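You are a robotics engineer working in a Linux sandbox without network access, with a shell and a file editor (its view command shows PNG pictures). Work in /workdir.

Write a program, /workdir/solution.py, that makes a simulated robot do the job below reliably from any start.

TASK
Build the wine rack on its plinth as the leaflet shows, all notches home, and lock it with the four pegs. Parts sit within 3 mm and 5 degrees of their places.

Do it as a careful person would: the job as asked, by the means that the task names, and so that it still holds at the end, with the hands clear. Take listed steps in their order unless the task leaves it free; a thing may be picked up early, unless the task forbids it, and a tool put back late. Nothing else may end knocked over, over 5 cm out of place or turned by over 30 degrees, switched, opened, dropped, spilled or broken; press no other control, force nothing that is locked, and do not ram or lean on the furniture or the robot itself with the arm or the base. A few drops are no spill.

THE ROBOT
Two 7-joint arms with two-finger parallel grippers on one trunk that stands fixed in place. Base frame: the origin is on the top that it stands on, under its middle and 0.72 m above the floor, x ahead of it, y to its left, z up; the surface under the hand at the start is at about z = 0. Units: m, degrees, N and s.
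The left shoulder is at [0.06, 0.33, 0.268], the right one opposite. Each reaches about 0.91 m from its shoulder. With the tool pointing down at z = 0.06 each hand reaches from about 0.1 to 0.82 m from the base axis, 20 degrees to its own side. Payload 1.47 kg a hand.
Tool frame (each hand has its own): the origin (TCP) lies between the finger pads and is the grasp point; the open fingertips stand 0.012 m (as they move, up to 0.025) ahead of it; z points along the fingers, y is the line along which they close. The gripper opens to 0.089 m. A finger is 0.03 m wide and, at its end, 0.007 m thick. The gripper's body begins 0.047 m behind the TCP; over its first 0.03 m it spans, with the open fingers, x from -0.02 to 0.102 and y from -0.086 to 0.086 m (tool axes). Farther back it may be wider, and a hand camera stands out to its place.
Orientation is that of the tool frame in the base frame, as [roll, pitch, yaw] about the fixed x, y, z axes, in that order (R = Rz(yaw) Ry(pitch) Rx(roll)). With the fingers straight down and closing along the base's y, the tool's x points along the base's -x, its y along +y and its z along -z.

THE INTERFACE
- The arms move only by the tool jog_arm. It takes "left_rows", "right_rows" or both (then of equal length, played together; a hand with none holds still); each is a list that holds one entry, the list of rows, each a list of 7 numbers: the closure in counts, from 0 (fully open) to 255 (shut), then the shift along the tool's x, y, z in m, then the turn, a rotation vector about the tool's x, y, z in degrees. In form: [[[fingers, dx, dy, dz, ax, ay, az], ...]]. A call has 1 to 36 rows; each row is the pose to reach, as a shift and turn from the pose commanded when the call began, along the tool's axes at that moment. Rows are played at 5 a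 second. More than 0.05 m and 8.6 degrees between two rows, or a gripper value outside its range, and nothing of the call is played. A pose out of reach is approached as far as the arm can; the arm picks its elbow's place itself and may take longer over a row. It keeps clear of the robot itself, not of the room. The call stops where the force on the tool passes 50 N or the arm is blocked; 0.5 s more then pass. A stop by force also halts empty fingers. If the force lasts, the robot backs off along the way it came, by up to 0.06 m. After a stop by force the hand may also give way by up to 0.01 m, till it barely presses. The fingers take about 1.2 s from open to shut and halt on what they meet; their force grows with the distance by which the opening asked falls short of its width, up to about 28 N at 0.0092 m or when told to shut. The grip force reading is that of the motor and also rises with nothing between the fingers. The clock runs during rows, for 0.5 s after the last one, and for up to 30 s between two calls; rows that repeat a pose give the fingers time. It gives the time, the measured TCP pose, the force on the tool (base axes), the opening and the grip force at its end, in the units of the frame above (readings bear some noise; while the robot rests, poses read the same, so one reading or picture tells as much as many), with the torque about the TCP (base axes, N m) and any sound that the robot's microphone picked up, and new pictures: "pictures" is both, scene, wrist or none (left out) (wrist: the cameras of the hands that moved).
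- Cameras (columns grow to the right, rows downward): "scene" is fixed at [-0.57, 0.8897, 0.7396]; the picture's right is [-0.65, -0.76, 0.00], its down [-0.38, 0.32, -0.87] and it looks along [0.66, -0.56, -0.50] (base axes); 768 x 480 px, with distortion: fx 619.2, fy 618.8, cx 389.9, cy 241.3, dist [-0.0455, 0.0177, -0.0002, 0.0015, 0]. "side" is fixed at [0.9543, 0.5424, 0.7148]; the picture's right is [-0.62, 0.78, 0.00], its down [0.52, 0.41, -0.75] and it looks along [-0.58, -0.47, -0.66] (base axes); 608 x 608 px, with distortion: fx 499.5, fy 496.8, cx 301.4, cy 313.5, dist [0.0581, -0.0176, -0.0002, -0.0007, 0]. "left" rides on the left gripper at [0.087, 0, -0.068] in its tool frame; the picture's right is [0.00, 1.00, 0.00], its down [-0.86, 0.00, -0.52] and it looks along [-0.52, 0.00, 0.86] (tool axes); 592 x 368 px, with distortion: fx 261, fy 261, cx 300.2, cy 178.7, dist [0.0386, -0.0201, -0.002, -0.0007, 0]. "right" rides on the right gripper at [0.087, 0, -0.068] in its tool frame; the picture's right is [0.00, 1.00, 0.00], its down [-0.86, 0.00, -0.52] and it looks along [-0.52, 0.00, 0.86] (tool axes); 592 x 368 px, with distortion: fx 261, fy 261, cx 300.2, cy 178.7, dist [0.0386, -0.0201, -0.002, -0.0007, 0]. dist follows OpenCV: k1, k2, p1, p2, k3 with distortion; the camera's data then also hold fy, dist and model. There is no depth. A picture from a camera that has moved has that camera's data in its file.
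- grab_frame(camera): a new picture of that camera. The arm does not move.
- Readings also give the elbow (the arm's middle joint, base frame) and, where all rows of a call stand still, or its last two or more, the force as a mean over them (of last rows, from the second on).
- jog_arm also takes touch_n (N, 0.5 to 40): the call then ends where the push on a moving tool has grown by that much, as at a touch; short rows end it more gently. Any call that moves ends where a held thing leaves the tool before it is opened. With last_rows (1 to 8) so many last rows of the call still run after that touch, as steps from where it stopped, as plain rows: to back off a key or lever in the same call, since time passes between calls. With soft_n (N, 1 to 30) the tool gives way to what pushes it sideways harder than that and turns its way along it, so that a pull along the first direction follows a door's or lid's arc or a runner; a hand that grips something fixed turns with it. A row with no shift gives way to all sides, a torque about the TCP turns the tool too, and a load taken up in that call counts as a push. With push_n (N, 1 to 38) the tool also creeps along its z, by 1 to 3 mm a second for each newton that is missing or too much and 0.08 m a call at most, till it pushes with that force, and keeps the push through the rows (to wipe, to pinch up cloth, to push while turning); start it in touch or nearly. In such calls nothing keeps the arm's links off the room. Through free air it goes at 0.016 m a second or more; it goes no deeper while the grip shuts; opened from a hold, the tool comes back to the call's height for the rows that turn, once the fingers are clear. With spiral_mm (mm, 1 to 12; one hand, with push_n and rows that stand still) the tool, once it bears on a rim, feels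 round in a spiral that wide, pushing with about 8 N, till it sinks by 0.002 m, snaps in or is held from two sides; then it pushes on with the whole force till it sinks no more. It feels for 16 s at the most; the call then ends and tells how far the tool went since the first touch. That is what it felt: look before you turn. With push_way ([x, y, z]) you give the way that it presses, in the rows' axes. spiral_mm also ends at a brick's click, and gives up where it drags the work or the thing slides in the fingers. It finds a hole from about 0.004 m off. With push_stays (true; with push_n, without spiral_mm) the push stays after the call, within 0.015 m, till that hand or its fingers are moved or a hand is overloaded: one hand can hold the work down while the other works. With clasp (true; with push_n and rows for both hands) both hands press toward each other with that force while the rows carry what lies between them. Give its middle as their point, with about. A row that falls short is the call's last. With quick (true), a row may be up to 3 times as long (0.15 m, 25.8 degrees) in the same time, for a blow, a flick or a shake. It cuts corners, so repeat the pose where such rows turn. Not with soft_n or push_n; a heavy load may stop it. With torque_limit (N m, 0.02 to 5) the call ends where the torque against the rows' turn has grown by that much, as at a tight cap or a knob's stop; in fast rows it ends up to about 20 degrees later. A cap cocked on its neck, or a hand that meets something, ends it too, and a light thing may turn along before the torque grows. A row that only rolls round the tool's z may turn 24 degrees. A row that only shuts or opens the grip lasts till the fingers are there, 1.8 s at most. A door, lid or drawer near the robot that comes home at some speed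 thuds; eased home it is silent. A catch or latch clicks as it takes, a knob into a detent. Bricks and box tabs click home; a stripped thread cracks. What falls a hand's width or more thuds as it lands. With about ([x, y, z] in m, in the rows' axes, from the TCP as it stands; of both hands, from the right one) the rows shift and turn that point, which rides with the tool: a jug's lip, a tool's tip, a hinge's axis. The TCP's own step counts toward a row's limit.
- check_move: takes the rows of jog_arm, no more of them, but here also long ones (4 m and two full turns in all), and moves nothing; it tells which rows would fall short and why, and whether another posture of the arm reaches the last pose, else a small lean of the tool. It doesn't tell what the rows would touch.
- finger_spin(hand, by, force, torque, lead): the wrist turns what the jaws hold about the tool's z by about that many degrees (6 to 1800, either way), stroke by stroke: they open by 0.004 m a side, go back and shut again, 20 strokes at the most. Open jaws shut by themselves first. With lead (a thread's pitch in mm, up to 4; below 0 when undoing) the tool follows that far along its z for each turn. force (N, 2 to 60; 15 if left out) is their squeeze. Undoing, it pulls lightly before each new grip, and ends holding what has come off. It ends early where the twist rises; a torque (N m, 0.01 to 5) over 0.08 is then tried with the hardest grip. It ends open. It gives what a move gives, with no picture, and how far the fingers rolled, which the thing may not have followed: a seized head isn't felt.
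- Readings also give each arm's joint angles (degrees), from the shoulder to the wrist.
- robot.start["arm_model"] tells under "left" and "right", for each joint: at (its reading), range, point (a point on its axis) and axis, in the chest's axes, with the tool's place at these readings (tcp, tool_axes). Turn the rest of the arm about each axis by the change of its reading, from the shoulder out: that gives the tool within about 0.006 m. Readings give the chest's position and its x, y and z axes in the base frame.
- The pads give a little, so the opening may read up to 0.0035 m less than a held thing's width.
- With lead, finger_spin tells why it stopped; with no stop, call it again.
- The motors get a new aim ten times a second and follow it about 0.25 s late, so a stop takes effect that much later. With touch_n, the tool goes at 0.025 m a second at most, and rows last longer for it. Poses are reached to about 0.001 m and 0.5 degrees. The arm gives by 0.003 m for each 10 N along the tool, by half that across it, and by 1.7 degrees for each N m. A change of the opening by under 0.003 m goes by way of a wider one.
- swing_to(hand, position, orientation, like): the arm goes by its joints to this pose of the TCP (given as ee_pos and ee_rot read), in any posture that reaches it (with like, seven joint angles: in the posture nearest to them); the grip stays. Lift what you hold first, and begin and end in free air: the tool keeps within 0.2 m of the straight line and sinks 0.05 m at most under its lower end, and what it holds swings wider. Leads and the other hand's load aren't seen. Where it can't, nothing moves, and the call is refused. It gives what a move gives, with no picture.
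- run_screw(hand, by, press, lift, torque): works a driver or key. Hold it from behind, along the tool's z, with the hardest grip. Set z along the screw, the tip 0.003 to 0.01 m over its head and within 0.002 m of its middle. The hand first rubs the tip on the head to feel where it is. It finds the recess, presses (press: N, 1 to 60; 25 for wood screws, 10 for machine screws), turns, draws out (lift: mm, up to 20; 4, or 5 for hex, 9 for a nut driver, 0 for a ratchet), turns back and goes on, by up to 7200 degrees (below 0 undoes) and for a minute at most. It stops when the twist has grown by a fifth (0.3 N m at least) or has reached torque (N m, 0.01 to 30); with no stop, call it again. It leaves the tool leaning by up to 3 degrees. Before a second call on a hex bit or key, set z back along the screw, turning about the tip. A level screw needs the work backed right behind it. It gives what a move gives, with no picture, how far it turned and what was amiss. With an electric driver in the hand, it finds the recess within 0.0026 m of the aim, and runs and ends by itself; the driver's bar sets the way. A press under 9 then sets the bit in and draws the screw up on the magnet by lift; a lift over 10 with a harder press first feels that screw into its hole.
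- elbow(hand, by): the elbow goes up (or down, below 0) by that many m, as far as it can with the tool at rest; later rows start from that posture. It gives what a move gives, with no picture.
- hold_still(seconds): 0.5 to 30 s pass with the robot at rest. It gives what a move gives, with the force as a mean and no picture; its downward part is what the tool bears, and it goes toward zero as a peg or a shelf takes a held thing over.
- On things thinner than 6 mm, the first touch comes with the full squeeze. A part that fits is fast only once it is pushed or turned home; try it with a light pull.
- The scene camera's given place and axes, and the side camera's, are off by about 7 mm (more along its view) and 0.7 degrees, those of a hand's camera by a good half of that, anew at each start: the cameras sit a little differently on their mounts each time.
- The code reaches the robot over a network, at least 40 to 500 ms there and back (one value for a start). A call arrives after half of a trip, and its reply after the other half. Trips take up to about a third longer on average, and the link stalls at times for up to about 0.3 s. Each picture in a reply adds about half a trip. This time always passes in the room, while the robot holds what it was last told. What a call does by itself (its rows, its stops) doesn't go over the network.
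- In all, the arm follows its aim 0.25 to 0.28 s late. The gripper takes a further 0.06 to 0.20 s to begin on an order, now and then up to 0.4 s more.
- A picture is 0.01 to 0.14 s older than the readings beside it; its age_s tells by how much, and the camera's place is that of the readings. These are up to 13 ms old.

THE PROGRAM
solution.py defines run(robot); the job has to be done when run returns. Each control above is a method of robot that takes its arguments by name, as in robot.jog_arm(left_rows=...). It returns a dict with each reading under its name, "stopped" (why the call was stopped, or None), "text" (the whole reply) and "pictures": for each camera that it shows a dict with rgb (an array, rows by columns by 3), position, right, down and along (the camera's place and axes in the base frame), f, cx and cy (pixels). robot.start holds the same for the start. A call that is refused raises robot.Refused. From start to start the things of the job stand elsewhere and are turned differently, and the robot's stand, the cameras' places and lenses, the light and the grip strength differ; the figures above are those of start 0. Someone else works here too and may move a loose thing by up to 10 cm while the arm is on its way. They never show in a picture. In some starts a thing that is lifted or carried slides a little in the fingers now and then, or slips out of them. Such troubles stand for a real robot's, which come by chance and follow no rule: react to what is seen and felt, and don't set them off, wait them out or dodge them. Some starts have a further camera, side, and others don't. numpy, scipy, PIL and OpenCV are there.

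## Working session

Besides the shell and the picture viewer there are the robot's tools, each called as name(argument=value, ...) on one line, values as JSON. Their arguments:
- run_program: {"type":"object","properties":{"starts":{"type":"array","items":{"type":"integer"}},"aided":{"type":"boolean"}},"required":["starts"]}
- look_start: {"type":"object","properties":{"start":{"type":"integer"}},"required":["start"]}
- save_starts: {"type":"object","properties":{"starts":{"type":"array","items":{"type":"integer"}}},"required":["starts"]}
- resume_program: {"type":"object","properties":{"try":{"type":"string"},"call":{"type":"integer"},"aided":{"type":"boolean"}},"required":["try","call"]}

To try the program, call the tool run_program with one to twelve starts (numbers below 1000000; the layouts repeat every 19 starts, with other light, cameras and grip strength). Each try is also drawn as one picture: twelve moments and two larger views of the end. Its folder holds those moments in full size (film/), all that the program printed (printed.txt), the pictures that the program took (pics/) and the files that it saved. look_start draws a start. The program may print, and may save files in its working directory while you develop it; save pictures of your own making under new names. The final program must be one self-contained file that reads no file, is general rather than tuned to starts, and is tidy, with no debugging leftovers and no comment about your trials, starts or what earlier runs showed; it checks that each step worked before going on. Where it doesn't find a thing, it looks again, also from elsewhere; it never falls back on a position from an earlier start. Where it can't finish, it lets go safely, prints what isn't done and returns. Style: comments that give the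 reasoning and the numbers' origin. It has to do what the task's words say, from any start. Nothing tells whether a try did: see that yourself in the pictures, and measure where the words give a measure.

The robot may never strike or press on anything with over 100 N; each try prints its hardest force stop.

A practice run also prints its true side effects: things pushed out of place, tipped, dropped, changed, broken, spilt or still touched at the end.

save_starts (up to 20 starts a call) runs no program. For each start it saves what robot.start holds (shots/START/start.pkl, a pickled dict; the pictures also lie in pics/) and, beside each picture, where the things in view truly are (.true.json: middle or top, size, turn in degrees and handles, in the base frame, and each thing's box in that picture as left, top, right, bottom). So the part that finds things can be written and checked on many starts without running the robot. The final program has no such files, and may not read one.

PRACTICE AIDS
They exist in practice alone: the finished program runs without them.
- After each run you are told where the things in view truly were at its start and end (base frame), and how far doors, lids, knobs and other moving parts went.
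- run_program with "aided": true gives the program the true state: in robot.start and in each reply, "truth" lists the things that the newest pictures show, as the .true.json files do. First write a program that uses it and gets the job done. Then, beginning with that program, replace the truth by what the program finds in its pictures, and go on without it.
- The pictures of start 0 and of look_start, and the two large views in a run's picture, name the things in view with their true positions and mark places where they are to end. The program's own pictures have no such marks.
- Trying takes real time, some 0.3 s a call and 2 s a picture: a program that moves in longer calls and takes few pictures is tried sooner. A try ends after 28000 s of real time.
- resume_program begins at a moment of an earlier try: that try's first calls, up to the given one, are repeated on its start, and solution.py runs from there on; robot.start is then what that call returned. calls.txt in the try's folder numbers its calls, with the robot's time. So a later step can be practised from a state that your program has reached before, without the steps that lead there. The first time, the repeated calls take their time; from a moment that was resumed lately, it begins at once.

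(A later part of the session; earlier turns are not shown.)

run_program(starts=[76,77,79,81,82,83,85,87,88,90,91,92])

```text
start 76: the program ran to its end; ended at 2111 s after 1148 calls; force stops 0; side effects: slot peg on the floor; picture: runs/028_start76/film.png
truly, at the start (base frame, m): rack plinth middle [0.38, -0.03, 0.011], turned -90.0 degrees; notched runner middle [0.057, -0.163, 0.015], turned -91.0 degrees; notched runner middle [0.332, -0.564, 0.015], turned 158.0 degrees; scalloped rail middle [0.18, 0.304, 0.022], turned -89.0 degrees; scalloped rail middle [0.266, 0.34, 0.028], turned -90.0 degrees; side panel middle [0.469, -0.287, 0.059], turned 0.0 degrees; side panel middle [0.469, -0.339, 0.059], turned 0.0 degrees; scalloped rail middle [0.308, 0.34, 0.028], turned -90.0 degrees; scalloped rail middle [0.35, 0.34, 0.028], turned -90.0 degrees; side panel middle [0.469, -0.391, 0.059], turned 0.0 degrees; side panel middle [0.469, -0.443, 0.059], turned 0.0 degrees; scalloped rail middle [0.392, 0.34, 0.028], turned -90.0 degrees; scalloped rail middle [0.434, 0.34, 0.028], turned -90.0 degrees; dark top bar middle [0.3, -0.365, 0.023], turned -90.0 degrees; dark top bar middle [0.342, -0.365, 0.023], turned -90.0 degrees; locking peg middle [0.089, 0.177, 0.007], turned 160.0 degrees
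truly, at the end (base frame, m): rack plinth middle [0.38, -0.03, 0.011], turned -90.0 degrees; notched runner middle [0.381, -0.178, 0.028], turned -180.0 degrees; notched runner middle [0.38, 0.118, 0.028], turned -180.0 degrees; scalloped rail middle [0.317, -0.029, 0.26], turned -90.0 degrees; scalloped rail middle [0.316, -0.029, 0.152], turned -90.0 degrees; side panel middle [0.381, 0.119, 0.206], turned 0.0 degrees; side panel middle [0.382, -0.177, 0.206], turned 0.0 degrees; scalloped rail middle [0.446, -0.029, 0.152], turned -90.0 degrees; scalloped rail middle [0.446, -0.029, 0.044], turned 90.0 degrees; side panel middle [0.38, 0.119, 0.098], turned -180.0 degrees; side panel middle [0.382, -0.177, 0.098], turned -180.0 degrees; scalloped rail middle [0.316, -0.03, 0.044], turned -90.0 degrees; scalloped rail middle [0.447, -0.029, 0.26], turned 90.0 degrees; dark top bar middle [0.382, 0.119, 0.278], turned -180.0 degrees; dark top bar middle [0.382, -0.176, 0.278], turned -180.0 degrees; locking peg middle [0.317, -0.176, 0.282], turned -165.0 degrees
DROP runner [0.463 0.009 0.084]
Setback: the runner at (0.463, 0.010, 0.099) slipped out of the right hand
DROP side panel [ 0.469 -0.442  0.141]
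Setback: the side panel at (0.469, -0.442, 0.194) slipped out of the right hand
DROP side panel [ 0.501 -0.309  0.168]
Setback: the side panel at (0.501, -0.309, 0.221) slipped out of the right hand
MOVED rail at (0.181, 0.304, 0.022)
DROP rail [0.315 0.135 0.408]
Setback: the rail at (0.314, 0.136, 0.429) slipped out of the right hand
DROP top bar [ 0.301 -0.365  0.049]
Setback: the top bar at (0.301, -0.365, 0.066) slipped out of the right hand
DROP peg [ 0.257 -0.159  0.334]
Setback: the peg at (0.249, -0.156, 0.324) slipped out of the right hand
Setback: no free way for the right arm
Setback: no free way for the right arm
DROP peg [ 0.07  -0.093  0.239]
Setback: the peg at (0.075, -0.081, 0.237) slipped out of the right hand
Setback: not found again: peg
GAVE UP not found again: peg
Not built in: 1 x peg
17 2110.6 435

start 77: the program ran to its end; ended at 1440 s after 649 calls; force stops 0; side effects: none; picture: runs/028_start77/film.png
truly, at the start (base frame, m): rack plinth middle [0.415, 0.192, 0.011], turned -14.0 degrees; notched runner middle [0.73, 0.398, 0.015], turned 91.0 degrees; notched runner middle [0.545, 0.62, 0.015], turned 173.0 degrees; scalloped rail middle [0.676, -0.24, 0.028], turned 90.0 degrees; scalloped rail middle [0.804, -0.172, 0.022], turned -109.0 degrees; side panel middle [0.431, 0.387, 0.059], turned 180.0 degrees; side panel middle [0.431, 0.439, 0.059], turned 180.0 degrees; scalloped rail middle [0.592, -0.24, 0.028], turned 90.0 degrees; scalloped rail middle [0.55, -0.24, 0.028], turned 90.0 degrees; side panel middle [0.431, 0.491, 0.059], turned 180.0 degrees; side panel middle [0.431, 0.543, 0.059], turned 180.0 degrees; scalloped rail middle [0.508, -0.24, 0.028], turned 90.0 degrees; scalloped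 rail middle [0.466, -0.24, 0.028], turned 90.0 degrees; dark top bar middle [0.6, 0.465, 0.023], turned 90.0 degrees; dark top bar middle [0.826, 0.239, 0.017], turned -105.0 degrees; locking peg middle [0.393, -0.01, 0.007], turned 137.0 degrees
truly, at the end (base frame, m): rack plinth middle [0.413, 0.192, 0.011], turned -14.0 degrees; notched runner middle [0.544, 0.149, 0.036], turned -104.0 degrees; notched runner middle [0.629, -0.254, 0.037], turned -18.0 degrees; scalloped rail middle [0.677, -0.177, 0.028], turned 90.0 degrees; scalloped rail middle [0.803, -0.171, 0.022], turned -109.0 degrees; side panel middle [0.431, 0.387, 0.059], turned 180.0 degrees; side panel middle [0.431, 0.439, 0.059], turned 180.0 degrees; scalloped rail middle [0.603, -0.089, 0.044], turned -1.0 degrees; scalloped rail middle [0.604, -0.442, 0.022], turned 0.0 degrees; side panel middle [0.431, 0.491, 0.059], turned 180.0 degrees; side panel middle [0.431, 0.543, 0.059], turned 180.0 degrees; scalloped rail middle [0.364, 0.63, 0.022], turned 30.0 degrees; scalloped rail middle [0.792, -0.312, 0.035], turned -132.0 degrees; dark top bar middle [0.6, 0.465, 0.023], turned 90.0 degrees; dark top bar middle [0.826, 0.239, 0.017], turned -105.0 degrees; locking peg middle [0.395, -0.012, 0.007], turned 137.0 degrees
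DROP rail [0.398 0.129 0.117]
Setback: the rail at (0.398, 0.129, 0.140) slipped out of the left hand
Setback: the rack is not where it was
Setback: the rack is not where it was
Setback: the rack is not where it was
Setback: the rack is not where it was
Setback: the rail at (0.604, -0.450, 0.022) is not where it was put
Setback: the rack is not where it was
GAVE UP not found again: rail, plinth
Not built in: 5 x rail, 4 x side panel, 2 x top bar, 4 x peg
3 1439.9 870

start 79: the program ran to its end; ended at 1606 s after 943 calls; force stops 0; side effects: none; picture: runs/028_start79/film.png
truly, at the start (base frame, m): rack plinth middle [0.468, 0.179, 0.011], turned -164.0 degrees; notched runner middle [0.122, -0.039, 0.015], turned 97.0 degrees; notched runner middle [0.358, -0.383, 0.015], turned 47.0 degrees; scalloped rail middle [0.224, 0.54, 0.028], turned -90.0 degrees; scalloped rail middle [0.266, 0.54, 0.028], turned -90.0 degrees; side panel middle [0.469, -0.087, 0.059], turned 0.0 degrees; side panel middle [0.469, -0.139, 0.059], turned 0.0 degrees; scalloped rail middle [0.308, 0.54, 0.028], turned -90.0 degrees; scalloped rail middle [0.124, 0.605, 0.022], turned -82.0 degrees; side panel middle [0.469, -0.191, 0.059], turned 0.0 degrees; side panel middle [0.469, -0.243, 0.059], turned 0.0 degrees; scalloped rail middle [0.392, 0.54, 0.028], turned -90.0 degrees; scalloped rail middle [0.434, 0.54, 0.028], turned -90.0 degrees; dark top bar middle [0.3, -0.165, 0.023], turned -90.0 degrees; dark top bar middle [0.342, -0.165, 0.023], turned -90.0 degrees; locking peg middle [0.344, -0.014, 0.007], turned -6.0 degrees
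truly, at the end (base frame, m): rack plinth middle [0.467, 0.18, 0.011], turned -164.0 degrees; notched runner middle [0.609, 0.222, 0.028], turned 106.0 degrees; notched runner middle [0.325, 0.139, 0.028], turned -74.0 degrees; scalloped rail middle [0.485, 0.117, 0.26], turned -164.0 degrees; scalloped rail middle [0.449, 0.243, 0.152], turned -164.0 degrees; side panel middle [0.325, 0.139, 0.098], turned -74.0 degrees; side panel middle [0.609, 0.221, 0.206], turned 106.0 degrees; scalloped rail middle [0.485, 0.118, 0.152], turned -164.0 degrees; scalloped rail middle [0.449, 0.242, 0.26], turned -164.0 degrees; side panel middle [0.325, 0.139, 0.206], turned -74.0 degrees; side panel middle [0.609, 0.222, 0.098], turned 106.0 degrees; scalloped rail middle [0.485, 0.118, 0.044], turned -164.0 degrees; scalloped rail middle [0.449, 0.243, 0.044], turned 16.0 degrees; dark top bar middle [0.325, 0.138, 0.278], turned -74.0 degrees; dark top bar middle [0.609, 0.22, 0.278], turned -74.0 degrees; locking peg middle [0.627, 0.158, 0.282], turned -27.0 degrees
DROP rail [0.422 0.521 0.106]
Setback: the rail at (0.422, 0.521, 0.128) slipped out of the left hand
Setback: the side panel at (0.457, -0.227, 0.186) slipped out of the left hand
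DROP peg [ 0.058 -0.088  0.098]
Setback: the peg at (0.062, -0.101, 0.096) slipped out of the left hand
DROP rail [0.312 0.544 0.128]
Setback: the rail at (0.312, 0.544, 0.150) slipped out of the left hand
DROP peg [0.254 0.075 0.418]
Setback: the peg at (0.262, 0.072, 0.407) slipped out of the right hand
MOVED peg at (0.347, -0.014, 0.007)
Setback: the peg at (0.311, -0.018, 0.007) is not where it was
DROP peg [0.223 0.206 0.323]
Setback: the peg at (0.213, 0.215, 0.325) slipped out of the right hand
The rack is built and pegged.
18 1605.7 275

start 81: the program ran to its end; ended at 1985 s after 1169 calls; force stops 0; side effects: none; picture: runs/028_start81/film.png
truly, at the start (base frame, m): rack plinth middle [0.363, 0.14, 0.011], turned -90.0 degrees; notched runner middle [0.566, -0.305, 0.015], turned -177.0 degrees; notched runner middle [0.258, -0.165, 0.021], turned -90.0 degrees; scalloped rail middle [0.224, 0.54, 0.028], turned -90.0 degrees; scalloped rail middle [0.266, 0.54, 0.028], turned -90.0 degrees; side panel middle [0.469, -0.087, 0.059], turned 0.0 degrees; side panel middle [0.469, -0.139, 0.059], turned 0.0 degrees; scalloped rail middle [0.308, 0.54, 0.028], turned -90.0 degrees; scalloped rail middle [0.35, 0.54, 0.028], turned -90.0 degrees; side panel middle [0.469, -0.191, 0.059], turned 0.0 degrees; side panel middle [0.469, -0.243, 0.059], turned 0.0 degrees; scalloped rail middle [0.392, 0.54, 0.028], turned -90.0 degrees; scalloped rail middle [0.434, 0.54, 0.028], turned -90.0 degrees; dark top bar middle [0.3, -0.165, 0.023], turned -90.0 degrees; dark top bar middle [0.123, -0.085, 0.017], turned 96.0 degrees; locking peg middle [0.015, 0.443, 0.007], turned 50.0 degrees
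truly, at the end (base frame, m): rack plinth middle [0.365, 0.144, 0.011], turned -89.0 degrees; notched runner middle [0.362, 0.292, 0.028], turned 1.0 degrees; notched runner middle [0.367, -0.004, 0.028], turned 1.0 degrees; scalloped rail middle [0.43, 0.146, 0.26], turned -89.0 degrees; scalloped rail middle [0.3, 0.144, 0.26], turned -89.0 degrees; side panel middle [0.367, -0.004, 0.098], turned 1.0 degrees; side panel middle [0.363, 0.293, 0.206], turned 1.0 degrees; scalloped rail middle [0.3, 0.143, 0.152], turned 91.0 degrees; scalloped rail middle [0.43, 0.146, 0.152], turned -89.0 degrees; side panel middle [0.367, -0.003, 0.206], turned 1.0 degrees; side panel middle [0.362, 0.292, 0.098], turned -179.0 degrees; scalloped rail middle [0.43, 0.145, 0.044], turned -89.0 degrees; scalloped rail middle [0.3, 0.143, 0.044], turned 91.0 degrees; dark top bar middle [0.363, 0.293, 0.278], turned -179.0 degrees; dark top bar middle [0.367, -0.003, 0.278], turned -179.0 degrees; locking peg middle [0.015, 0.443, 0.007], turned 50.0 degrees
DROP runner [ 0.586 -0.154  0.178]
Setback: the runner at (0.586, -0.154, 0.193) slipped out of the right hand
DROP side panel [ 0.436 -0.126  0.222]
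Setback: the side panel at (0.436, -0.127, 0.275) slipped out of the left hand
Setback: the side panel at (0.441, -0.085, 0.043) is not where it was
DROP side panel [ 0.503 -0.342  0.278]
Setback: the side panel at (0.503, -0.369, 0.324) slipped out of the right hand
Setback: the fingers did not shut on the side panel at (0.300, -0.457, 0.006)
Setback: the side panel at (0.299, -0.460, 0.019) slipped out of the right hand
Setback: the side panel at (0.307, -0.157, 0.168) is not where it was
Setback: the side panel at (0.387, -0.157, 0.167) is not where it was
Setback: the side panel at (0.452, -0.084, 0.278) slipped out of the right hand
DROP rail [0.224 0.54  0.049]
Setback: the rail at (0.224, 0.540, 0.071) slipped out of the left hand
DROP top bar [0.371 0.18  0.358]
Setback: the top bar at (0.370, 0.181, 0.375) slipped out of the left hand
Setback: no free way for the right arm
DROP peg [0.298 0.291 0.363]
Setback: the peg at (0.298, 0.291, 0.350) slipped out of the left hand
Setback: no free way for the left arm
Setback: the fingers did not get to the peg at (0.255, 0.416, 0.007): stopped in row 4 (left hand): the force on the tool changed by as much as was asked; the commanded pose now lies on the row's line, as far along as the tool got
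MOVED peg at (0.015, 0.443, 0.008)
DROP peg [ 0.245 -0.064  0.301]
Setback: the peg at (0.258, -0.068, 0.298) slipped out of the right hand
Setback: no way to bring a peg to its place
Setback: no way to bring a peg to its place
Setback: no way to bring a peg to its place
Setback: no way to bring a peg to its place
Setback: no way to bring a peg to its place
Setback: no way to bring a peg to its place
Setback: no way to bring a peg to its place
Setback: no way to bring a peg to its place
Setback: no way to bring a peg to its place
GAVE UP no way to bring a peg to its place
Not built in: 1 x peg
17 1985.2 446

start 82: the program ran to its end; ended at 972 s after 552 calls; force stops 0; side effects: none; picture: runs/028_start82/film.png
truly, at the start (base frame, m): rack plinth middle [0.536, 0.134, 0.011], turned -175.0 degrees; notched runner middle [0.867, 0.416, 0.018], turned -36.0 degrees; notched runner middle [0.717, 0.607, 0.015], turned 6.0 degrees; scalloped rail middle [0.776, -0.24, 0.028], turned 90.0 degrees; scalloped rail middle [0.734, -0.24, 0.028], turned 90.0 degrees; side panel middle [0.531, 0.387, 0.059], turned 180.0 degrees; side panel middle [0.531, 0.439, 0.059], turned 180.0 degrees; scalloped rail middle [0.692, -0.24, 0.028], turned 90.0 degrees; scalloped rail middle [0.65, -0.24, 0.028], turned 90.0 degrees; side panel middle [0.531, 0.491, 0.059], turned 180.0 degrees; side panel middle [0.531, 0.543, 0.059], turned 180.0 degrees; scalloped rail middle [0.608, -0.24, 0.028], turned 90.0 degrees; scalloped rail middle [0.566, -0.24, 0.028], turned 90.0 degrees; dark top bar middle [0.7, 0.465, 0.023], turned 90.0 degrees; dark top bar middle [0.528, 0.316, 0.017], turned 8.0 degrees; locking peg middle [0.754, 0.267, 0.007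], turned -163.0 degrees
truly, at the end (base frame, m): rack plinth middle [0.536, 0.134, 0.011], turned -175.0 degrees; notched runner middle [0.683, 0.147, 0.028], turned -85.0 degrees; notched runner middle [0.388, 0.121, 0.028], turned 95.0 degrees; scalloped rail middle [0.776, -0.24, 0.028], turned 90.0 degrees; scalloped rail middle [0.734, -0.24, 0.028], turned 90.0 degrees; side panel middle [0.388, 0.122, 0.206], turned 95.0 degrees; side panel middle [0.908, 0.196, 0.007], turned -22.0 degrees; scalloped rail middle [0.53, 0.199, 0.152], turned -175.0 degrees; scalloped rail middle [0.541, 0.07, 0.152], turned 5.0 degrees; side panel middle [0.388, 0.122, 0.098], turned -85.0 degrees; side panel middle [0.683, 0.147, 0.098], turned 95.0 degrees; scalloped rail middle [0.53, 0.199, 0.044], turned -175.0 degrees; scalloped rail middle [0.541, 0.07, 0.044], turned -175.0 degrees; dark top bar middle [0.7, 0.465, 0.023], turned 90.0 degrees; dark top bar middle [0.528, 0.316, 0.017], turned 8.0 degrees; locking peg middle [0.754, 0.267, 0.007], turned -163.0 degrees
DROP peg [0.884 0.255 0.069]
Setback: the peg at (0.872, 0.254, 0.068) slipped out of the left hand
MOVED runner at (0.866, 0.417, 0.018)
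Setback: the runner at (0.884, 0.470, 0.018) is not where it was
DROP rail [ 0.606 -0.159  0.15 ]
Setback: the rail at (0.606, -0.159, 0.172) slipped out of the right hand
DROP side panel [0.534 0.393 0.174]
Setback: the side panel at (0.534, 0.393, 0.227) slipped out of the left hand
DROP side panel [0.659 0.195 0.257]
Setback: the side panel at (0.659, 0.195, 0.309) slipped out of the left hand
Setback: no way to bring a side panel to its place
Setback: no way to bring a side panel to its place
Setback: no way to bring a side panel to its place
Setback: no way to bring a side panel to its place
Setback: no way to bring a side panel to its place
Setback: no way to bring a side panel to its place
Setback: no way to bring a side panel to its place
Setback: no way to bring a side panel to its place
GAVE UP no way to bring a side panel to its place
Not built in: 1 x side panel, 2 x rail, 2 x top bar, 4 x peg
9 971.7 177

start 83: the program ran to its end; ended at 1580 s after 831 calls; force stops 2, the hardest at 56 N; side effects: none; picture: runs/028_start83/film.png
truly, at the start (base frame, m): rack plinth middle [0.51, 0.142, 0.011], turned 92.0 degrees; notched runner middle [0.73, 0.455, 0.02], turned -177.0 degrees; notched runner middle [0.824, 0.255, 0.015], turned 121.0 degrees; scalloped rail middle [0.676, -0.24, 0.028], turned 90.0 degrees; scalloped rail middle [0.634, -0.24, 0.028], turned 90.0 degrees; side panel middle [0.431, 0.387, 0.059], turned 180.0 degrees; side panel middle [0.431, 0.439, 0.059], turned 180.0 degrees; scalloped rail middle [0.592, -0.24, 0.028], turned 90.0 degrees; scalloped rail middle [0.55, -0.24, 0.028], turned 90.0 degrees; side panel middle [0.431, 0.491, 0.059], turned 180.0 degrees; side panel middle [0.431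, 0.543, 0.059], turned 180.0 degrees; scalloped rail middle [0.508, -0.24, 0.028], turned 90.0 degrees; scalloped rail middle [0.466, -0.24, 0.028], turned 90.0 degrees; dark top bar middle [0.6, 0.465, 0.023], turned 90.0 degrees; dark top bar middle [0.649, 0.633, 0.017], turned 177.0 degrees; locking peg middle [0.802, -0.203, 0.007], turned -134.0 degrees
truly, at the end (base frame, m): rack plinth middle [0.473, 0.193, 0.011], turned 90.0 degrees; notched runner middle [0.473, 0.341, 0.028], turned -180.0 degrees; notched runner middle [0.473, 0.045, 0.028], turned 0.0 degrees; scalloped rail middle [0.54, 0.198, 0.157], turned -89.0 degrees; scalloped rail middle [0.634, -0.24, 0.028], turned 90.0 degrees; side panel middle [0.477, 0.047, 0.108], turned -180.0 degrees; side panel middle [0.473, 0.343, 0.098], turned -180.0 degrees; scalloped rail middle [0.41, 0.193, 0.049], turned -89.0 degrees; scalloped rail middle [0.55, -0.241, 0.028], turned 90.0 degrees; side panel middle [0.473, 0.347, 0.206], turned -180.0 degrees; side panel middle [0.479, 0.085, 0.187], turned -176.0 degrees; scalloped rail middle [0.41, 0.197, 0.157], turned 91.0 degrees; scalloped rail middle [0.54, 0.194, 0.049], turned -89.0 degrees; dark top bar middle [0.6, 0.465, 0.023], turned 90.0 degrees; dark top bar middle [0.649, 0.633, 0.017], turned 177.0 degrees; locking peg middle [0.802, -0.203, 0.007], turned -134.0 degrees
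DROP rail [ 0.514 -0.077  0.18 ]
Setback: the rail at (0.514, -0.077, 0.202) slipped out of the left hand
Setback: the rail at (0.532, -0.042, 0.084) slipped out of the left hand
Setback: the side panel at (0.431, 0.536, 0.058) is not where it was
DROP side panel [0.504 0.289 0.201]
Setback: the side panel at (0.505, 0.289, 0.254) slipped out of the left hand
DROP side panel [ 0.516 -0.007  0.201]
Setback: the side panel at (0.516, -0.007, 0.254) slipped out of the left hand
Setback: not found again: plinth
Setback: not found again: plinth
GAVE UP not found again: plinth
Not built in: 1 x side panel, 2 x rail, 2 x top bar, 4 x peg
9 1579.4 295

start 85: the program ran to its end; ended at 2238 s after 1196 calls; force stops 1, the hardest at 50 N; side effects: none; picture: runs/028_start85/film.png
truly, at the start (base frame, m): rack plinth middle [0.321, 0.161, 0.011], turned -95.0 degrees; notched runner middle [0.642, 0.527, 0.02], turned -90.0 degrees; notched runner middle [0.577, 0.171, 0.015], turned 11.0 degrees; scalloped rail middle [0.676, -0.24, 0.028], turned 90.0 degrees; scalloped rail middle [0.819, -0.152, 0.022], turned 112.0 degrees; side panel middle [0.431, 0.387, 0.059], turned 180.0 degrees; side panel middle [0.431, 0.439, 0.059], turned 180.0 degrees; scalloped rail middle [0.592, -0.24, 0.028], turned 90.0 degrees; scalloped rail middle [0.55, -0.24, 0.028], turned 90.0 degrees; side panel middle [0.431, 0.491, 0.059], turned 180.0 degrees; side panel middle [0.431, 0.543, 0.059], turned 180.0 degrees; scalloped rail middle [0.413, -0.303, 0.022], turned -89.0 degrees; scalloped rail middle [0.466, -0.24, 0.028], turned 90.0 degrees; dark top bar middle [0.817, 0.308, 0.017], turned -77.0 degrees; dark top bar middle [0.557, 0.531, 0.022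], turned 92.0 degrees; locking peg middle [0.659, 0.296, 0.007], turned -22.0 degrees
truly, at the end (base frame, m): rack plinth middle [0.321, 0.161, 0.011], turned -95.0 degrees; notched runner middle [0.307, 0.015, 0.028], turned 175.0 degrees; notched runner middle [0.334, 0.309, 0.028], turned -5.0 degrees; scalloped rail middle [0.385, 0.157, 0.152], turned 85.0 degrees; scalloped rail middle [0.384, 0.157, 0.26], turned 85.0 degrees; side panel middle [0.306, 0.015, 0.206], turned 175.0 degrees; side panel middle [0.333, 0.309, 0.206], turned -5.0 degrees; scalloped rail middle [0.385, 0.156, 0.044], turned 85.0 degrees; scalloped rail middle [0.255, 0.168, 0.152], turned 85.0 degrees; side panel middle [0.334, 0.309, 0.098], turned 175.0 degrees; side panel middle [0.307, 0.015, 0.098], turned 175.0 degrees; scalloped rail middle [0.255, 0.168, 0.26], turned -95.0 degrees; scalloped rail middle [0.256, 0.168, 0.044], turned -95.0 degrees; dark top bar middle [0.308, 0.019, 0.294], turned 175.0 degrees; dark top bar middle [0.333, 0.31, 0.278], turned 175.0 degrees; locking peg middle [0.617, 0.081, 0.007], turned -116.0 degrees
DROP runner [0.563 0.185 0.065]
Setback: the runner at (0.563, 0.185, 0.080) slipped out of the right hand
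DROP rail [ 0.442 -0.145  0.218]
Setback: the rail at (0.442, -0.145, 0.239) slipped out of the left hand
DROP side panel [0.334 0.31  0.094]
Setback: the side panel at (0.335, 0.310, 0.147) slipped out of the left hand
DROP rail [0.386 0.156 0.238]
Setback: the rail at (0.385, 0.157, 0.260) slipped out of the right hand
DROP side panel [0.426 0.38  0.155]
Setback: the side panel at (0.426, 0.380, 0.208) slipped out of the left hand
Setback: the side panel at (0.427, 0.416, 0.117) slipped out of the left hand
Setback: the side panel at (0.431, 0.442, 0.059) is not where it was
DROP rail [0.643 0.079 0.204]
Setback: the rail at (0.640, 0.077, 0.226) slipped out of the right hand
DROP peg [0.615 0.08  0.089]
Setback: the peg at (0.602, 0.078, 0.087) slipped out of the left hand
Setback: the fingers did not shut on the peg at (0.657, 0.140, 0.007)
DROP top bar [0.307 0.014 0.359]
Setback: the top bar at (0.308, 0.014, 0.376) slipped out of the left hand
Setback: not found again: top bar
Setback: not found again: top bar
GAVE UP not found again: top bar
Not built in: 1 x top bar, 4 x peg
13 2237.6 557

start 87: the program ran to its end; ended at 1629 s after 903 calls; force stops 0; side effects: none; picture: runs/028_start87/film.png
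truly, at the start (base frame, m): rack plinth middle [0.427, 0.157, 0.011], turned 6.0 degrees; notched runner middle [0.684, 0.465, 0.021], turned 90.0 degrees; notched runner middle [0.642, 0.465, 0.021], turned 90.0 degrees; scalloped rail middle [0.676, -0.24, 0.028], turned 90.0 degrees; scalloped rail middle [0.634, -0.24, 0.028], turned 90.0 degrees; side panel middle [0.431, 0.387, 0.059], turned 180.0 degrees; side panel middle [0.431, 0.439, 0.059], turned 180.0 degrees; scalloped rail middle [0.854, -0.196, 0.022], turned -84.0 degrees; scalloped rail middle [0.55, -0.24, 0.028], turned 90.0 degrees; side panel middle [0.431, 0.491, 0.059], turned 180.0 degrees; side panel middle [0.431, 0.543, 0.059], turned 180.0 degrees; scalloped rail middle [0.413, -0.303, 0.022], turned 96.0 degrees; scalloped rail middle [0.466, -0.24, 0.028], turned 90.0 degrees; dark top bar middle [0.776, 0.265, 0.017], turned 84.0 degrees; dark top bar middle [0.422, 0.645, 0.017], turned 138.0 degrees; locking peg middle [0.715, 0.122, 0.007], turned 17.0 degrees
truly, at the end (base frame, m): rack plinth middle [0.427, 0.157, 0.011], turned 6.0 degrees; notched runner middle [0.574, 0.173, 0.028], turned 96.0 degrees; notched runner middle [0.28, 0.142, 0.028], turned 96.0 degrees; scalloped rail middle [0.42, 0.223, 0.152], turned -174.0 degrees; scalloped rail middle [0.434, 0.094, 0.26], turned 6.0 degrees; side panel middle [0.575, 0.174, 0.098], turned -84.0 degrees; side panel middle [0.28, 0.142, 0.206], turned 96.0 degrees; scalloped rail middle [0.421, 0.223, 0.26], turned -174.0 degrees; scalloped rail middle [0.434, 0.094, 0.152], turned -174.0 degrees; side panel middle [0.575, 0.175, 0.206], turned -84.0 degrees; side panel middle [0.28, 0.143, 0.098], turned 96.0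 degrees; scalloped rail middle [0.434, 0.093, 0.044], turned 6.0 degrees; scalloped rail middle [0.421, 0.223, 0.044], turned 6.0 degrees; dark top bar middle [0.574, 0.175, 0.278], turned 96.0 degrees; dark top bar middle [0.28, 0.142, 0.278], turned -84.0 degrees; locking peg middle [0.287, 0.077, 0.282], turned 57.0 degrees
DROP peg [0.7   0.095 0.088]
Setback: the peg at (0.696, 0.108, 0.088) slipped out of the left hand
DROP side panel [0.562 0.218 0.137]
Setback: the side panel at (0.563, 0.217, 0.190) slipped out of the left hand
DROP side panel [0.573 0.245 0.237]
Setback: the side panel at (0.573, 0.245, 0.290) slipped out of the left hand
DROP rail [0.42  0.224 0.285]
Setback: the rail at (0.420, 0.224, 0.308) slipped out of the right hand
DROP peg [ 0.565 -0.01   0.059]
Setback: the peg at (0.552, -0.010, 0.057) slipped out of the right hand
DROP peg [0.566 0.042 0.318]
Setback: the peg at (0.554, 0.046, 0.322) slipped out of the right hand
The rack is built and pegged.
18 1628.7 179

start 88: the program ran to its end; ended at 944 s after 412 calls; force stops 0; side effects: none; picture: runs/028_start88/film.png
truly, at the start (base frame, m): rack plinth middle [0.542, 0.134, 0.011], turned 88.0 degrees; notched runner middle [0.684, 0.465, 0.021], turned 90.0 degrees; notched runner middle [0.539, 0.622, 0.015], turned 24.0 degrees; scalloped rail middle [0.676, -0.24, 0.028], turned 90.0 degrees; scalloped rail middle [0.634, -0.24, 0.028], turned 90.0 degrees; side panel middle [0.431, 0.387, 0.059], turned 180.0 degrees; side panel middle [0.431, 0.439, 0.059], turned 180.0 degrees; scalloped rail middle [0.807, -0.045, 0.022], turned -84.0 degrees; scalloped rail middle [0.55, -0.24, 0.028], turned 90.0 degrees; side panel middle [0.431,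 0.491, 0.059], turned 180.0 degrees; side panel middle [0.431, 0.543, 0.059], turned 180.0 degrees; scalloped rail middle [0.508, -0.24, 0.028], turned 90.0 degrees; scalloped rail middle [0.466, -0.24, 0.028], turned 90.0 degrees; dark top bar middle [0.6, 0.465, 0.023], turned 90.0 degrees; dark top bar middle [0.774, 0.488, 0.017], turned -76.0 degrees; locking peg middle [0.708, 0.166, 0.025], turned 73.0 degrees
truly, at the end (base frame, m): rack plinth middle [0.542, 0.134, 0.011], turned 88.0 degrees; notched runner middle [0.684, 0.465, 0.021], turned 90.0 degrees; notched runner middle [0.539, 0.622, 0.015], turned 24.0 degrees; scalloped rail middle [0.676, -0.24, 0.028], turned 90.0 degrees; scalloped rail middle [0.634, -0.24, 0.028], turned 90.0 degrees; side panel middle [0.431, 0.387, 0.059], turned 180.0 degrees; side panel middle [0.431, 0.439, 0.059], turned 180.0 degrees; scalloped rail middle [0.807, -0.045, 0.022], turned -84.0 degrees; scalloped rail middle [0.55, -0.24, 0.028], turned 90.0 degrees; side panel middle [0.431, 0.491, 0.059], turned 180.0 degrees; side panel middle [0.431, 0.543, 0.059], turned 180.0 degrees; scalloped rail middle [0.508, -0.24, 0.028], turned 90.0 degrees; scalloped rail middle [0.466, -0.24, 0.028], turned 90.0 degrees; dark top bar middle [0.6, 0.465, 0.023], turned 90.0 degrees; dark top bar middle [0.774, 0.488, 0.017], turned -76.0 degrees; locking peg middle [0.708, 0.166, 0.025], turned 73.0 degrees
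DROP peg [0.452 0.182 0.093]
Setback: the peg at (0.440, 0.182, 0.092) slipped out of the left hand
Setback: not found again: peg
Setback: not found again: peg
GAVE UP not found again: peg
Not built in: 2 x runner, 6 x rail, 4 x side panel, 2 x top bar, 4 x peg
0 942.8 177

start 90: the program ran to its end; ended at 585 s after 348 calls; force stops 5, the hardest at 61 N; side effects: none; picture: runs/028_start90/film.png
truly, at the start (base frame, m): rack plinth middle [0.404, 0.146, 0.011], turned 25.0 degrees; notched runner middle [0.684, 0.465, 0.021], turned 90.0 degrees; notched runner middle [0.642, 0.465, 0.021], turned 90.0 degrees; scalloped rail middle [0.676, -0.24, 0.028], turned 90.0 degrees; scalloped rail middle [0.634, -0.24, 0.028], turned 90.0 degrees; side panel middle [0.431, 0.387, 0.059], turned 180.0 degrees; side panel middle [0.431, 0.439, 0.059], turned 180.0 degrees; scalloped rail middle [0.592, -0.24, 0.028], turned 90.0 degrees; scalloped rail middle [0.415, -0.228, 0.022], turned -94.0 degrees; side panel middle [0.431, 0.491, 0.059], turned 180.0 degrees; side panel middle [0.431, 0.543, 0.059], turned 180.0 degrees; scalloped rail middle [0.508, -0.24, 0.028], turned 90.0 degrees; scalloped rail middle [0.466, -0.24, 0.028], turned 90.0 degrees; dark top bar middle [0.8, 0.375, 0.017], turned -149.0 degrees; dark top bar middle [0.823, 0.214, 0.017], turned 164.0 degrees; locking peg middle [0.675, 0.022, 0.007], turned -29.0 degrees
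truly, at the end (base frame, m): rack plinth middle [0.404, 0.146, 0.011], turned 25.0 degrees; notched runner middle [0.539, 0.208, 0.028], turned -65.0 degrees; notched runner middle [0.271, 0.084, 0.028], turned -65.0 degrees; scalloped rail middle [0.676, -0.24, 0.028], turned 90.0 degrees; scalloped rail middle [0.634, -0.24, 0.028], turned 90.0 degrees; side panel middle [0.431, 0.387, 0.059], turned 180.0 degrees; side panel middle [0.431, 0.439, 0.059], turned 180.0 degrees; scalloped rail middle [0.592, -0.24, 0.028], turned 90.0 degrees; scalloped rail middle [0.431, 0.087, 0.088], turned 24.0 degrees; side panel middle [0.431, 0.491, 0.059], turned 180.0 degrees; side panel middle [0.431, 0.543, 0.059], turned 180.0 degrees; scalloped rail middle [0.508, -0.24, 0.028], turned 90.0 degrees; scalloped rail middle [0.432, 0.087, 0.044], turned -155.0 degrees; dark top bar middle [0.8, 0.375, 0.017], turned -149.0 degrees; dark top bar middle [0.823, 0.214, 0.017], turned 164.0 degrees; locking peg middle [0.675, 0.022, 0.007], turned -29.0 degrees
DROP rail [0.432 0.087 0.07 ]
Setback: the rail at (0.431, 0.087, 0.092) slipped out of the left hand
Setback: the rail does not go in
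Setback: the rail does not go in
Setback: no place to put the rail down
Setback: no place to put the rail down
Setback: no place to put the rail down
Setback: no place to put the rail down
Setback: no place to put the rail down
Setback: no place to put the rail down
GAVE UP no place to put the rail down
Not built in: 6 x rail, 4 x side panel, 2 x top bar, 4 x peg
2 585.2 117

start 91: the program ran to its end; ended at 1715 s after 799 calls; force stops 0; side effects: none; picture: runs/028_start91/film.png
truly, at the start (base frame, m): rack plinth middle [0.508, -0.204, 0.011], turned -1.0 degrees; notched runner middle [0.058, -0.193, 0.015], turned 166.0 degrees; notched runner middle [0.325, -0.63, 0.015], turned -9.0 degrees; scalloped rail middle [0.224, 0.24, 0.028], turned -90.0 degrees; scalloped rail middle [0.266, 0.24, 0.028], turned -90.0 degrees; side panel middle [0.469, -0.387, 0.059], turned 0.0 degrees; side panel middle [0.469, -0.439, 0.059], turned 0.0 degrees; scalloped rail middle [0.308, 0.24, 0.028], turned -90.0 degrees; scalloped rail middle [0.35, 0.24, 0.028], turned -90.0 degrees; side panel middle [0.469, -0.491, 0.059], turned 0.0 degrees; side panel middle [0.469, -0.543, 0.059], turned 0.0 degrees; scalloped rail middle [0.392, 0.24, 0.028], turned -90.0 degrees; scalloped rail middle [0.475, 0.094, 0.022], turned -90.0 degrees; dark top bar middle [0.3, -0.465, 0.023], turned -90.0 degrees; dark top bar middle [0.281, -0.146, 0.017], turned -75.0 degrees; locking peg middle [0.132, -0.122, 0.007], turned -152.0 degrees
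truly, at the end (base frame, m): rack plinth middle [0.508, -0.204, 0.011], turned -1.0 degrees; notched runner middle [0.656, -0.206, 0.028], turned -91.0 degrees; notched runner middle [0.36, -0.2, 0.028], turned 89.0 degrees; scalloped rail middle [0.224, 0.24, 0.028], turned -90.0 degrees; scalloped rail middle [0.508, -0.138, 0.152], turned 179.0 degrees; side panel middle [0.359, -0.2, 0.206], turned 89.0 degrees; side panel middle [0.655, -0.206, 0.098], turned 89.0 degrees; scalloped rail middle [0.506, -0.268, 0.152], turned 179.0 degrees; scalloped rail middle [0.506, -0.268, 0.044], turned 179.0 degrees; side panel middle [0.245, 0.001, 0.028], turned 50.0 degrees; side panel middle [0.359, -0.2, 0.098], turned 89.0 degrees; scalloped rail middle [0.509, -0.138, 0.044], turned 179.0 degrees; scalloped rail middle [0.476, 0.094, 0.022], turned -89.0 degrees; dark top bar middle [0.3, -0.465, 0.023], turned -90.0 degrees; dark top bar middle [0.282, -0.146, 0.017], turned -75.0 degrees; locking peg middle [0.132, -0.122, 0.007], turned -152.0 degrees
DROP runner [ 0.323 -0.632  0.049]
Setback: the runner at (0.323, -0.632, 0.064) slipped out of the right hand
Setback: the runner at (0.312, -0.705, 0.020) slipped out of the right hand
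Setback: no free way for the right arm
MOVED runner at (0.060, -0.196, 0.016)
Setback: no free way for the right arm
Setback: the runner at (0.102, -0.194, 0.016) is not where it was
DROP rail [0.489 0.022 0.108]
Setback: the rail at (0.489, 0.022, 0.130) slipped out of the right hand
DROP rail [0.349 0.239 0.079]
Setback: the rail at (0.349, 0.239, 0.101) slipped out of the right hand
DROP side panel [ 0.469 -0.544  0.141]
Setback: the side panel at (0.469, -0.544, 0.194) slipped out of the right hand
DROP rail [ 0.508 -0.139  0.178]
Setback: the rail at (0.508, -0.138, 0.200) slipped out of the right hand
DROP side panel [ 0.587 -0.401  0.187]
Setback: the side panel at (0.587, -0.400, 0.240) slipped out of the right hand
Setback: the side panel at (0.459, 0.158, 0.139) is not where it was
Setback: the side panel at (0.474, 0.143, 0.167) is not where it was
Setback: the side panel at (0.473, 0.141, 0.165) is not where it was
Setback: the side panel at (0.393, 0.144, 0.167) is not where it was
Setback: the side panel at (0.393, 0.144, 0.167) is not where it was
Setback: the side panel at (0.313, 0.144, 0.166) is not where it was
Setback: the side panel at (0.313, 0.144, 0.166) is not where it was
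Setback: the side panel at (0.333, 0.030, 0.166) is not where it was
GAVE UP the side panel at (0.267, -0.031, 0.166) is not where it was
Not built in: 1 x side panel, 2 x rail, 2 x top bar, 4 x peg
9 1715.3 507

start 92: the program ran to its end; ended at 1806 s after 1070 calls; force stops 0; side effects: none; picture: runs/028_start92/film.png
truly, at the start (base frame, m): rack plinth middle [0.536, 0.15, 0.011], turned 90.0 degrees; notched runner middle [0.761, 0.445, 0.019], turned -4.0 degrees; notched runner middle [0.711, 0.491, 0.02], turned 9.0 degrees; scalloped rail middle [0.676, -0.24, 0.028], turned 90.0 degrees; scalloped rail middle [0.634, -0.24, 0.028], turned 90.0 degrees; side panel middle [0.431, 0.387, 0.059], turned 180.0 degrees; side panel middle [0.431, 0.439, 0.059], turned 180.0 degrees; scalloped rail middle [0.592, -0.24, 0.028], turned 90.0 degrees; scalloped rail middle [0.55, -0.24, 0.028], turned 90.0 degrees; side panel middle [0.431, 0.491, 0.059], turned 180.0 degrees; side panel middle [0.431, 0.543, 0.059], turned 180.0 degrees; scalloped rail middle [0.508, -0.24, 0.028], turned 90.0 degrees; scalloped rail middle [0.801, -0.281, 0.022], turned -114.0 degrees; dark top bar middle [0.6, 0.465, 0.023], turned 90.0 degrees; dark top bar middle [0.804, 0.234, 0.017], turned -87.0 degrees; locking peg middle [0.851, 0.037, 0.007], turned -114.0 degrees
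truly, at the end (base frame, m): rack plinth middle [0.536, 0.15, 0.011], turned 90.0 degrees; notched runner middle [0.537, 0.297, 0.028], turned 0.0 degrees; notched runner middle [0.537, 0.001, 0.028], turned 180.0 degrees; scalloped rail middle [0.472, 0.149, 0.044], turned -90.0 degrees; scalloped rail middle [0.472, 0.15, 0.152], turned 90.0 degrees; side panel middle [0.537, 0.001, 0.098], turned 180.0 degrees; side panel middle [0.537, 0.001, 0.206], turned 180.0 degrees; scalloped rail middle [0.472, 0.149, 0.26], turned 90.0 degrees; scalloped rail middle [0.602, 0.149, 0.152], turned 90.0 degrees; side panel middle [0.537, 0.297, 0.206], turned 180.0 degrees; side panel middle [0.537, 0.297, 0.098], turned 180.0 degrees; scalloped rail middle [0.602, 0.149, 0.044], turned -90.0 degrees; scalloped rail middle [0.602, 0.149, 0.26], turned -90.0 degrees; dark top bar middle [0.537, 0.002, 0.278], turned 0.0 degrees; dark top bar middle [0.538, 0.298, 0.278], turned 0.0 degrees; locking peg middle [0.473, 0.002, 0.282], turned 42.0 degrees
Setback: the fingers did not get to the peg at (0.697, 0.277, 0.006): stopped in row 7 (left hand): the force on the tool changed by as much as was asked; the commanded pose now lies on the row's line, as far along as the tool got
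DROP peg [0.839 0.041 0.059]
Setback: the peg at (0.851, 0.035, 0.058) slipped out of the left hand
DROP runner [0.567 0.028 0.065]
Setback: the runner at (0.567, 0.028, 0.080) slipped out of the left hand
DROP side panel [0.532 0.411 0.163]
Setback: the side panel at (0.533, 0.409, 0.216) slipped out of the left hand
DROP top bar [0.565 0.297 0.335]
Setback: the top bar at (0.566, 0.296, 0.352) slipped out of the left hand
Setback: not found again: top bar
DROP peg [0.36  0.162 0.176]
Setback: the peg at (0.372, 0.166, 0.175) slipped out of the right hand
MOVED peg at (0.345, 0.068, 0.007)
DROP peg [ 0.427 -0.099  0.06 ]
Setback: the peg at (0.415, -0.100, 0.058) slipped out of the right hand
The rack is built and pegged.
18 1805.5 345
```

```bash
cd /workdir && ls && cat dev/final.py && wc -l src/*.py
```

```text
dev
dumptruth.py
pics
runs
shots
solution.py
src
src_018
src_022
src_027
start0
v
# builds the clean solution.py from src (drops the notes)
import glob,re,ast
s=''.join(open(f).read() for f in sorted(glob.glob('/workdir/src/*.py')))
s=re.sub(r'    def note\(self, \*what\):\n        pass\n\n','',s)
s=re.sub(r'    def log\(self, tag.*\n.*\n\n','',s)
s=re.sub(r'(?m)^ *self\.(note|log)\(.*\n','',s)
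t=ast.parse(s)
for f in ast.walk(t):
    if isinstance(f,ast.FunctionDef):
        st={n.id for n in ast.walk(f) if isinstance(n,ast.Name) and isinstance(n.ctx,ast.Store)}|{a.arg for a in f.args.args}
        ld={n.id for n in ast.walk(f) if isinstance(n,ast.Name) and isinstance(n.ctx,ast.Load)}
        if st-ld-{'_','self'}: print('unused in',f.name,st-ld-{'_','self'})
names=[n.name for n in ast.walk(t) if isinstance(n,(ast.FunctionDef,ast.ClassDef))]+[x.id for n in t.body if isinstance(n,ast.Assign) for x in ast.walk(n) if isinstance(x,ast.Name) and isinstance(x.ctx,ast.Store)]
for n in set(names):
    if len(re.findall(r'\b%s\b'%n,s))<2 and not n.startswith('__'): print('never used',n)
open('/workdir/solution.py','w').write(s); print(s.count('\n'),'lines; longest',max(map(len,s.split('\n'))))
    93 src/10_math.py
    92 src/20_kin.py
   217 src/30_shapes.py
   424 src/40_motion.py
   334 src/50_sight.py
   205 src/55_find.py
   329 src/60_watch.py
   387 src/70_plan.py
   276 src/80_work.py
   174 src/85_build.py
    11 src/90_run.py
  2542 total
```

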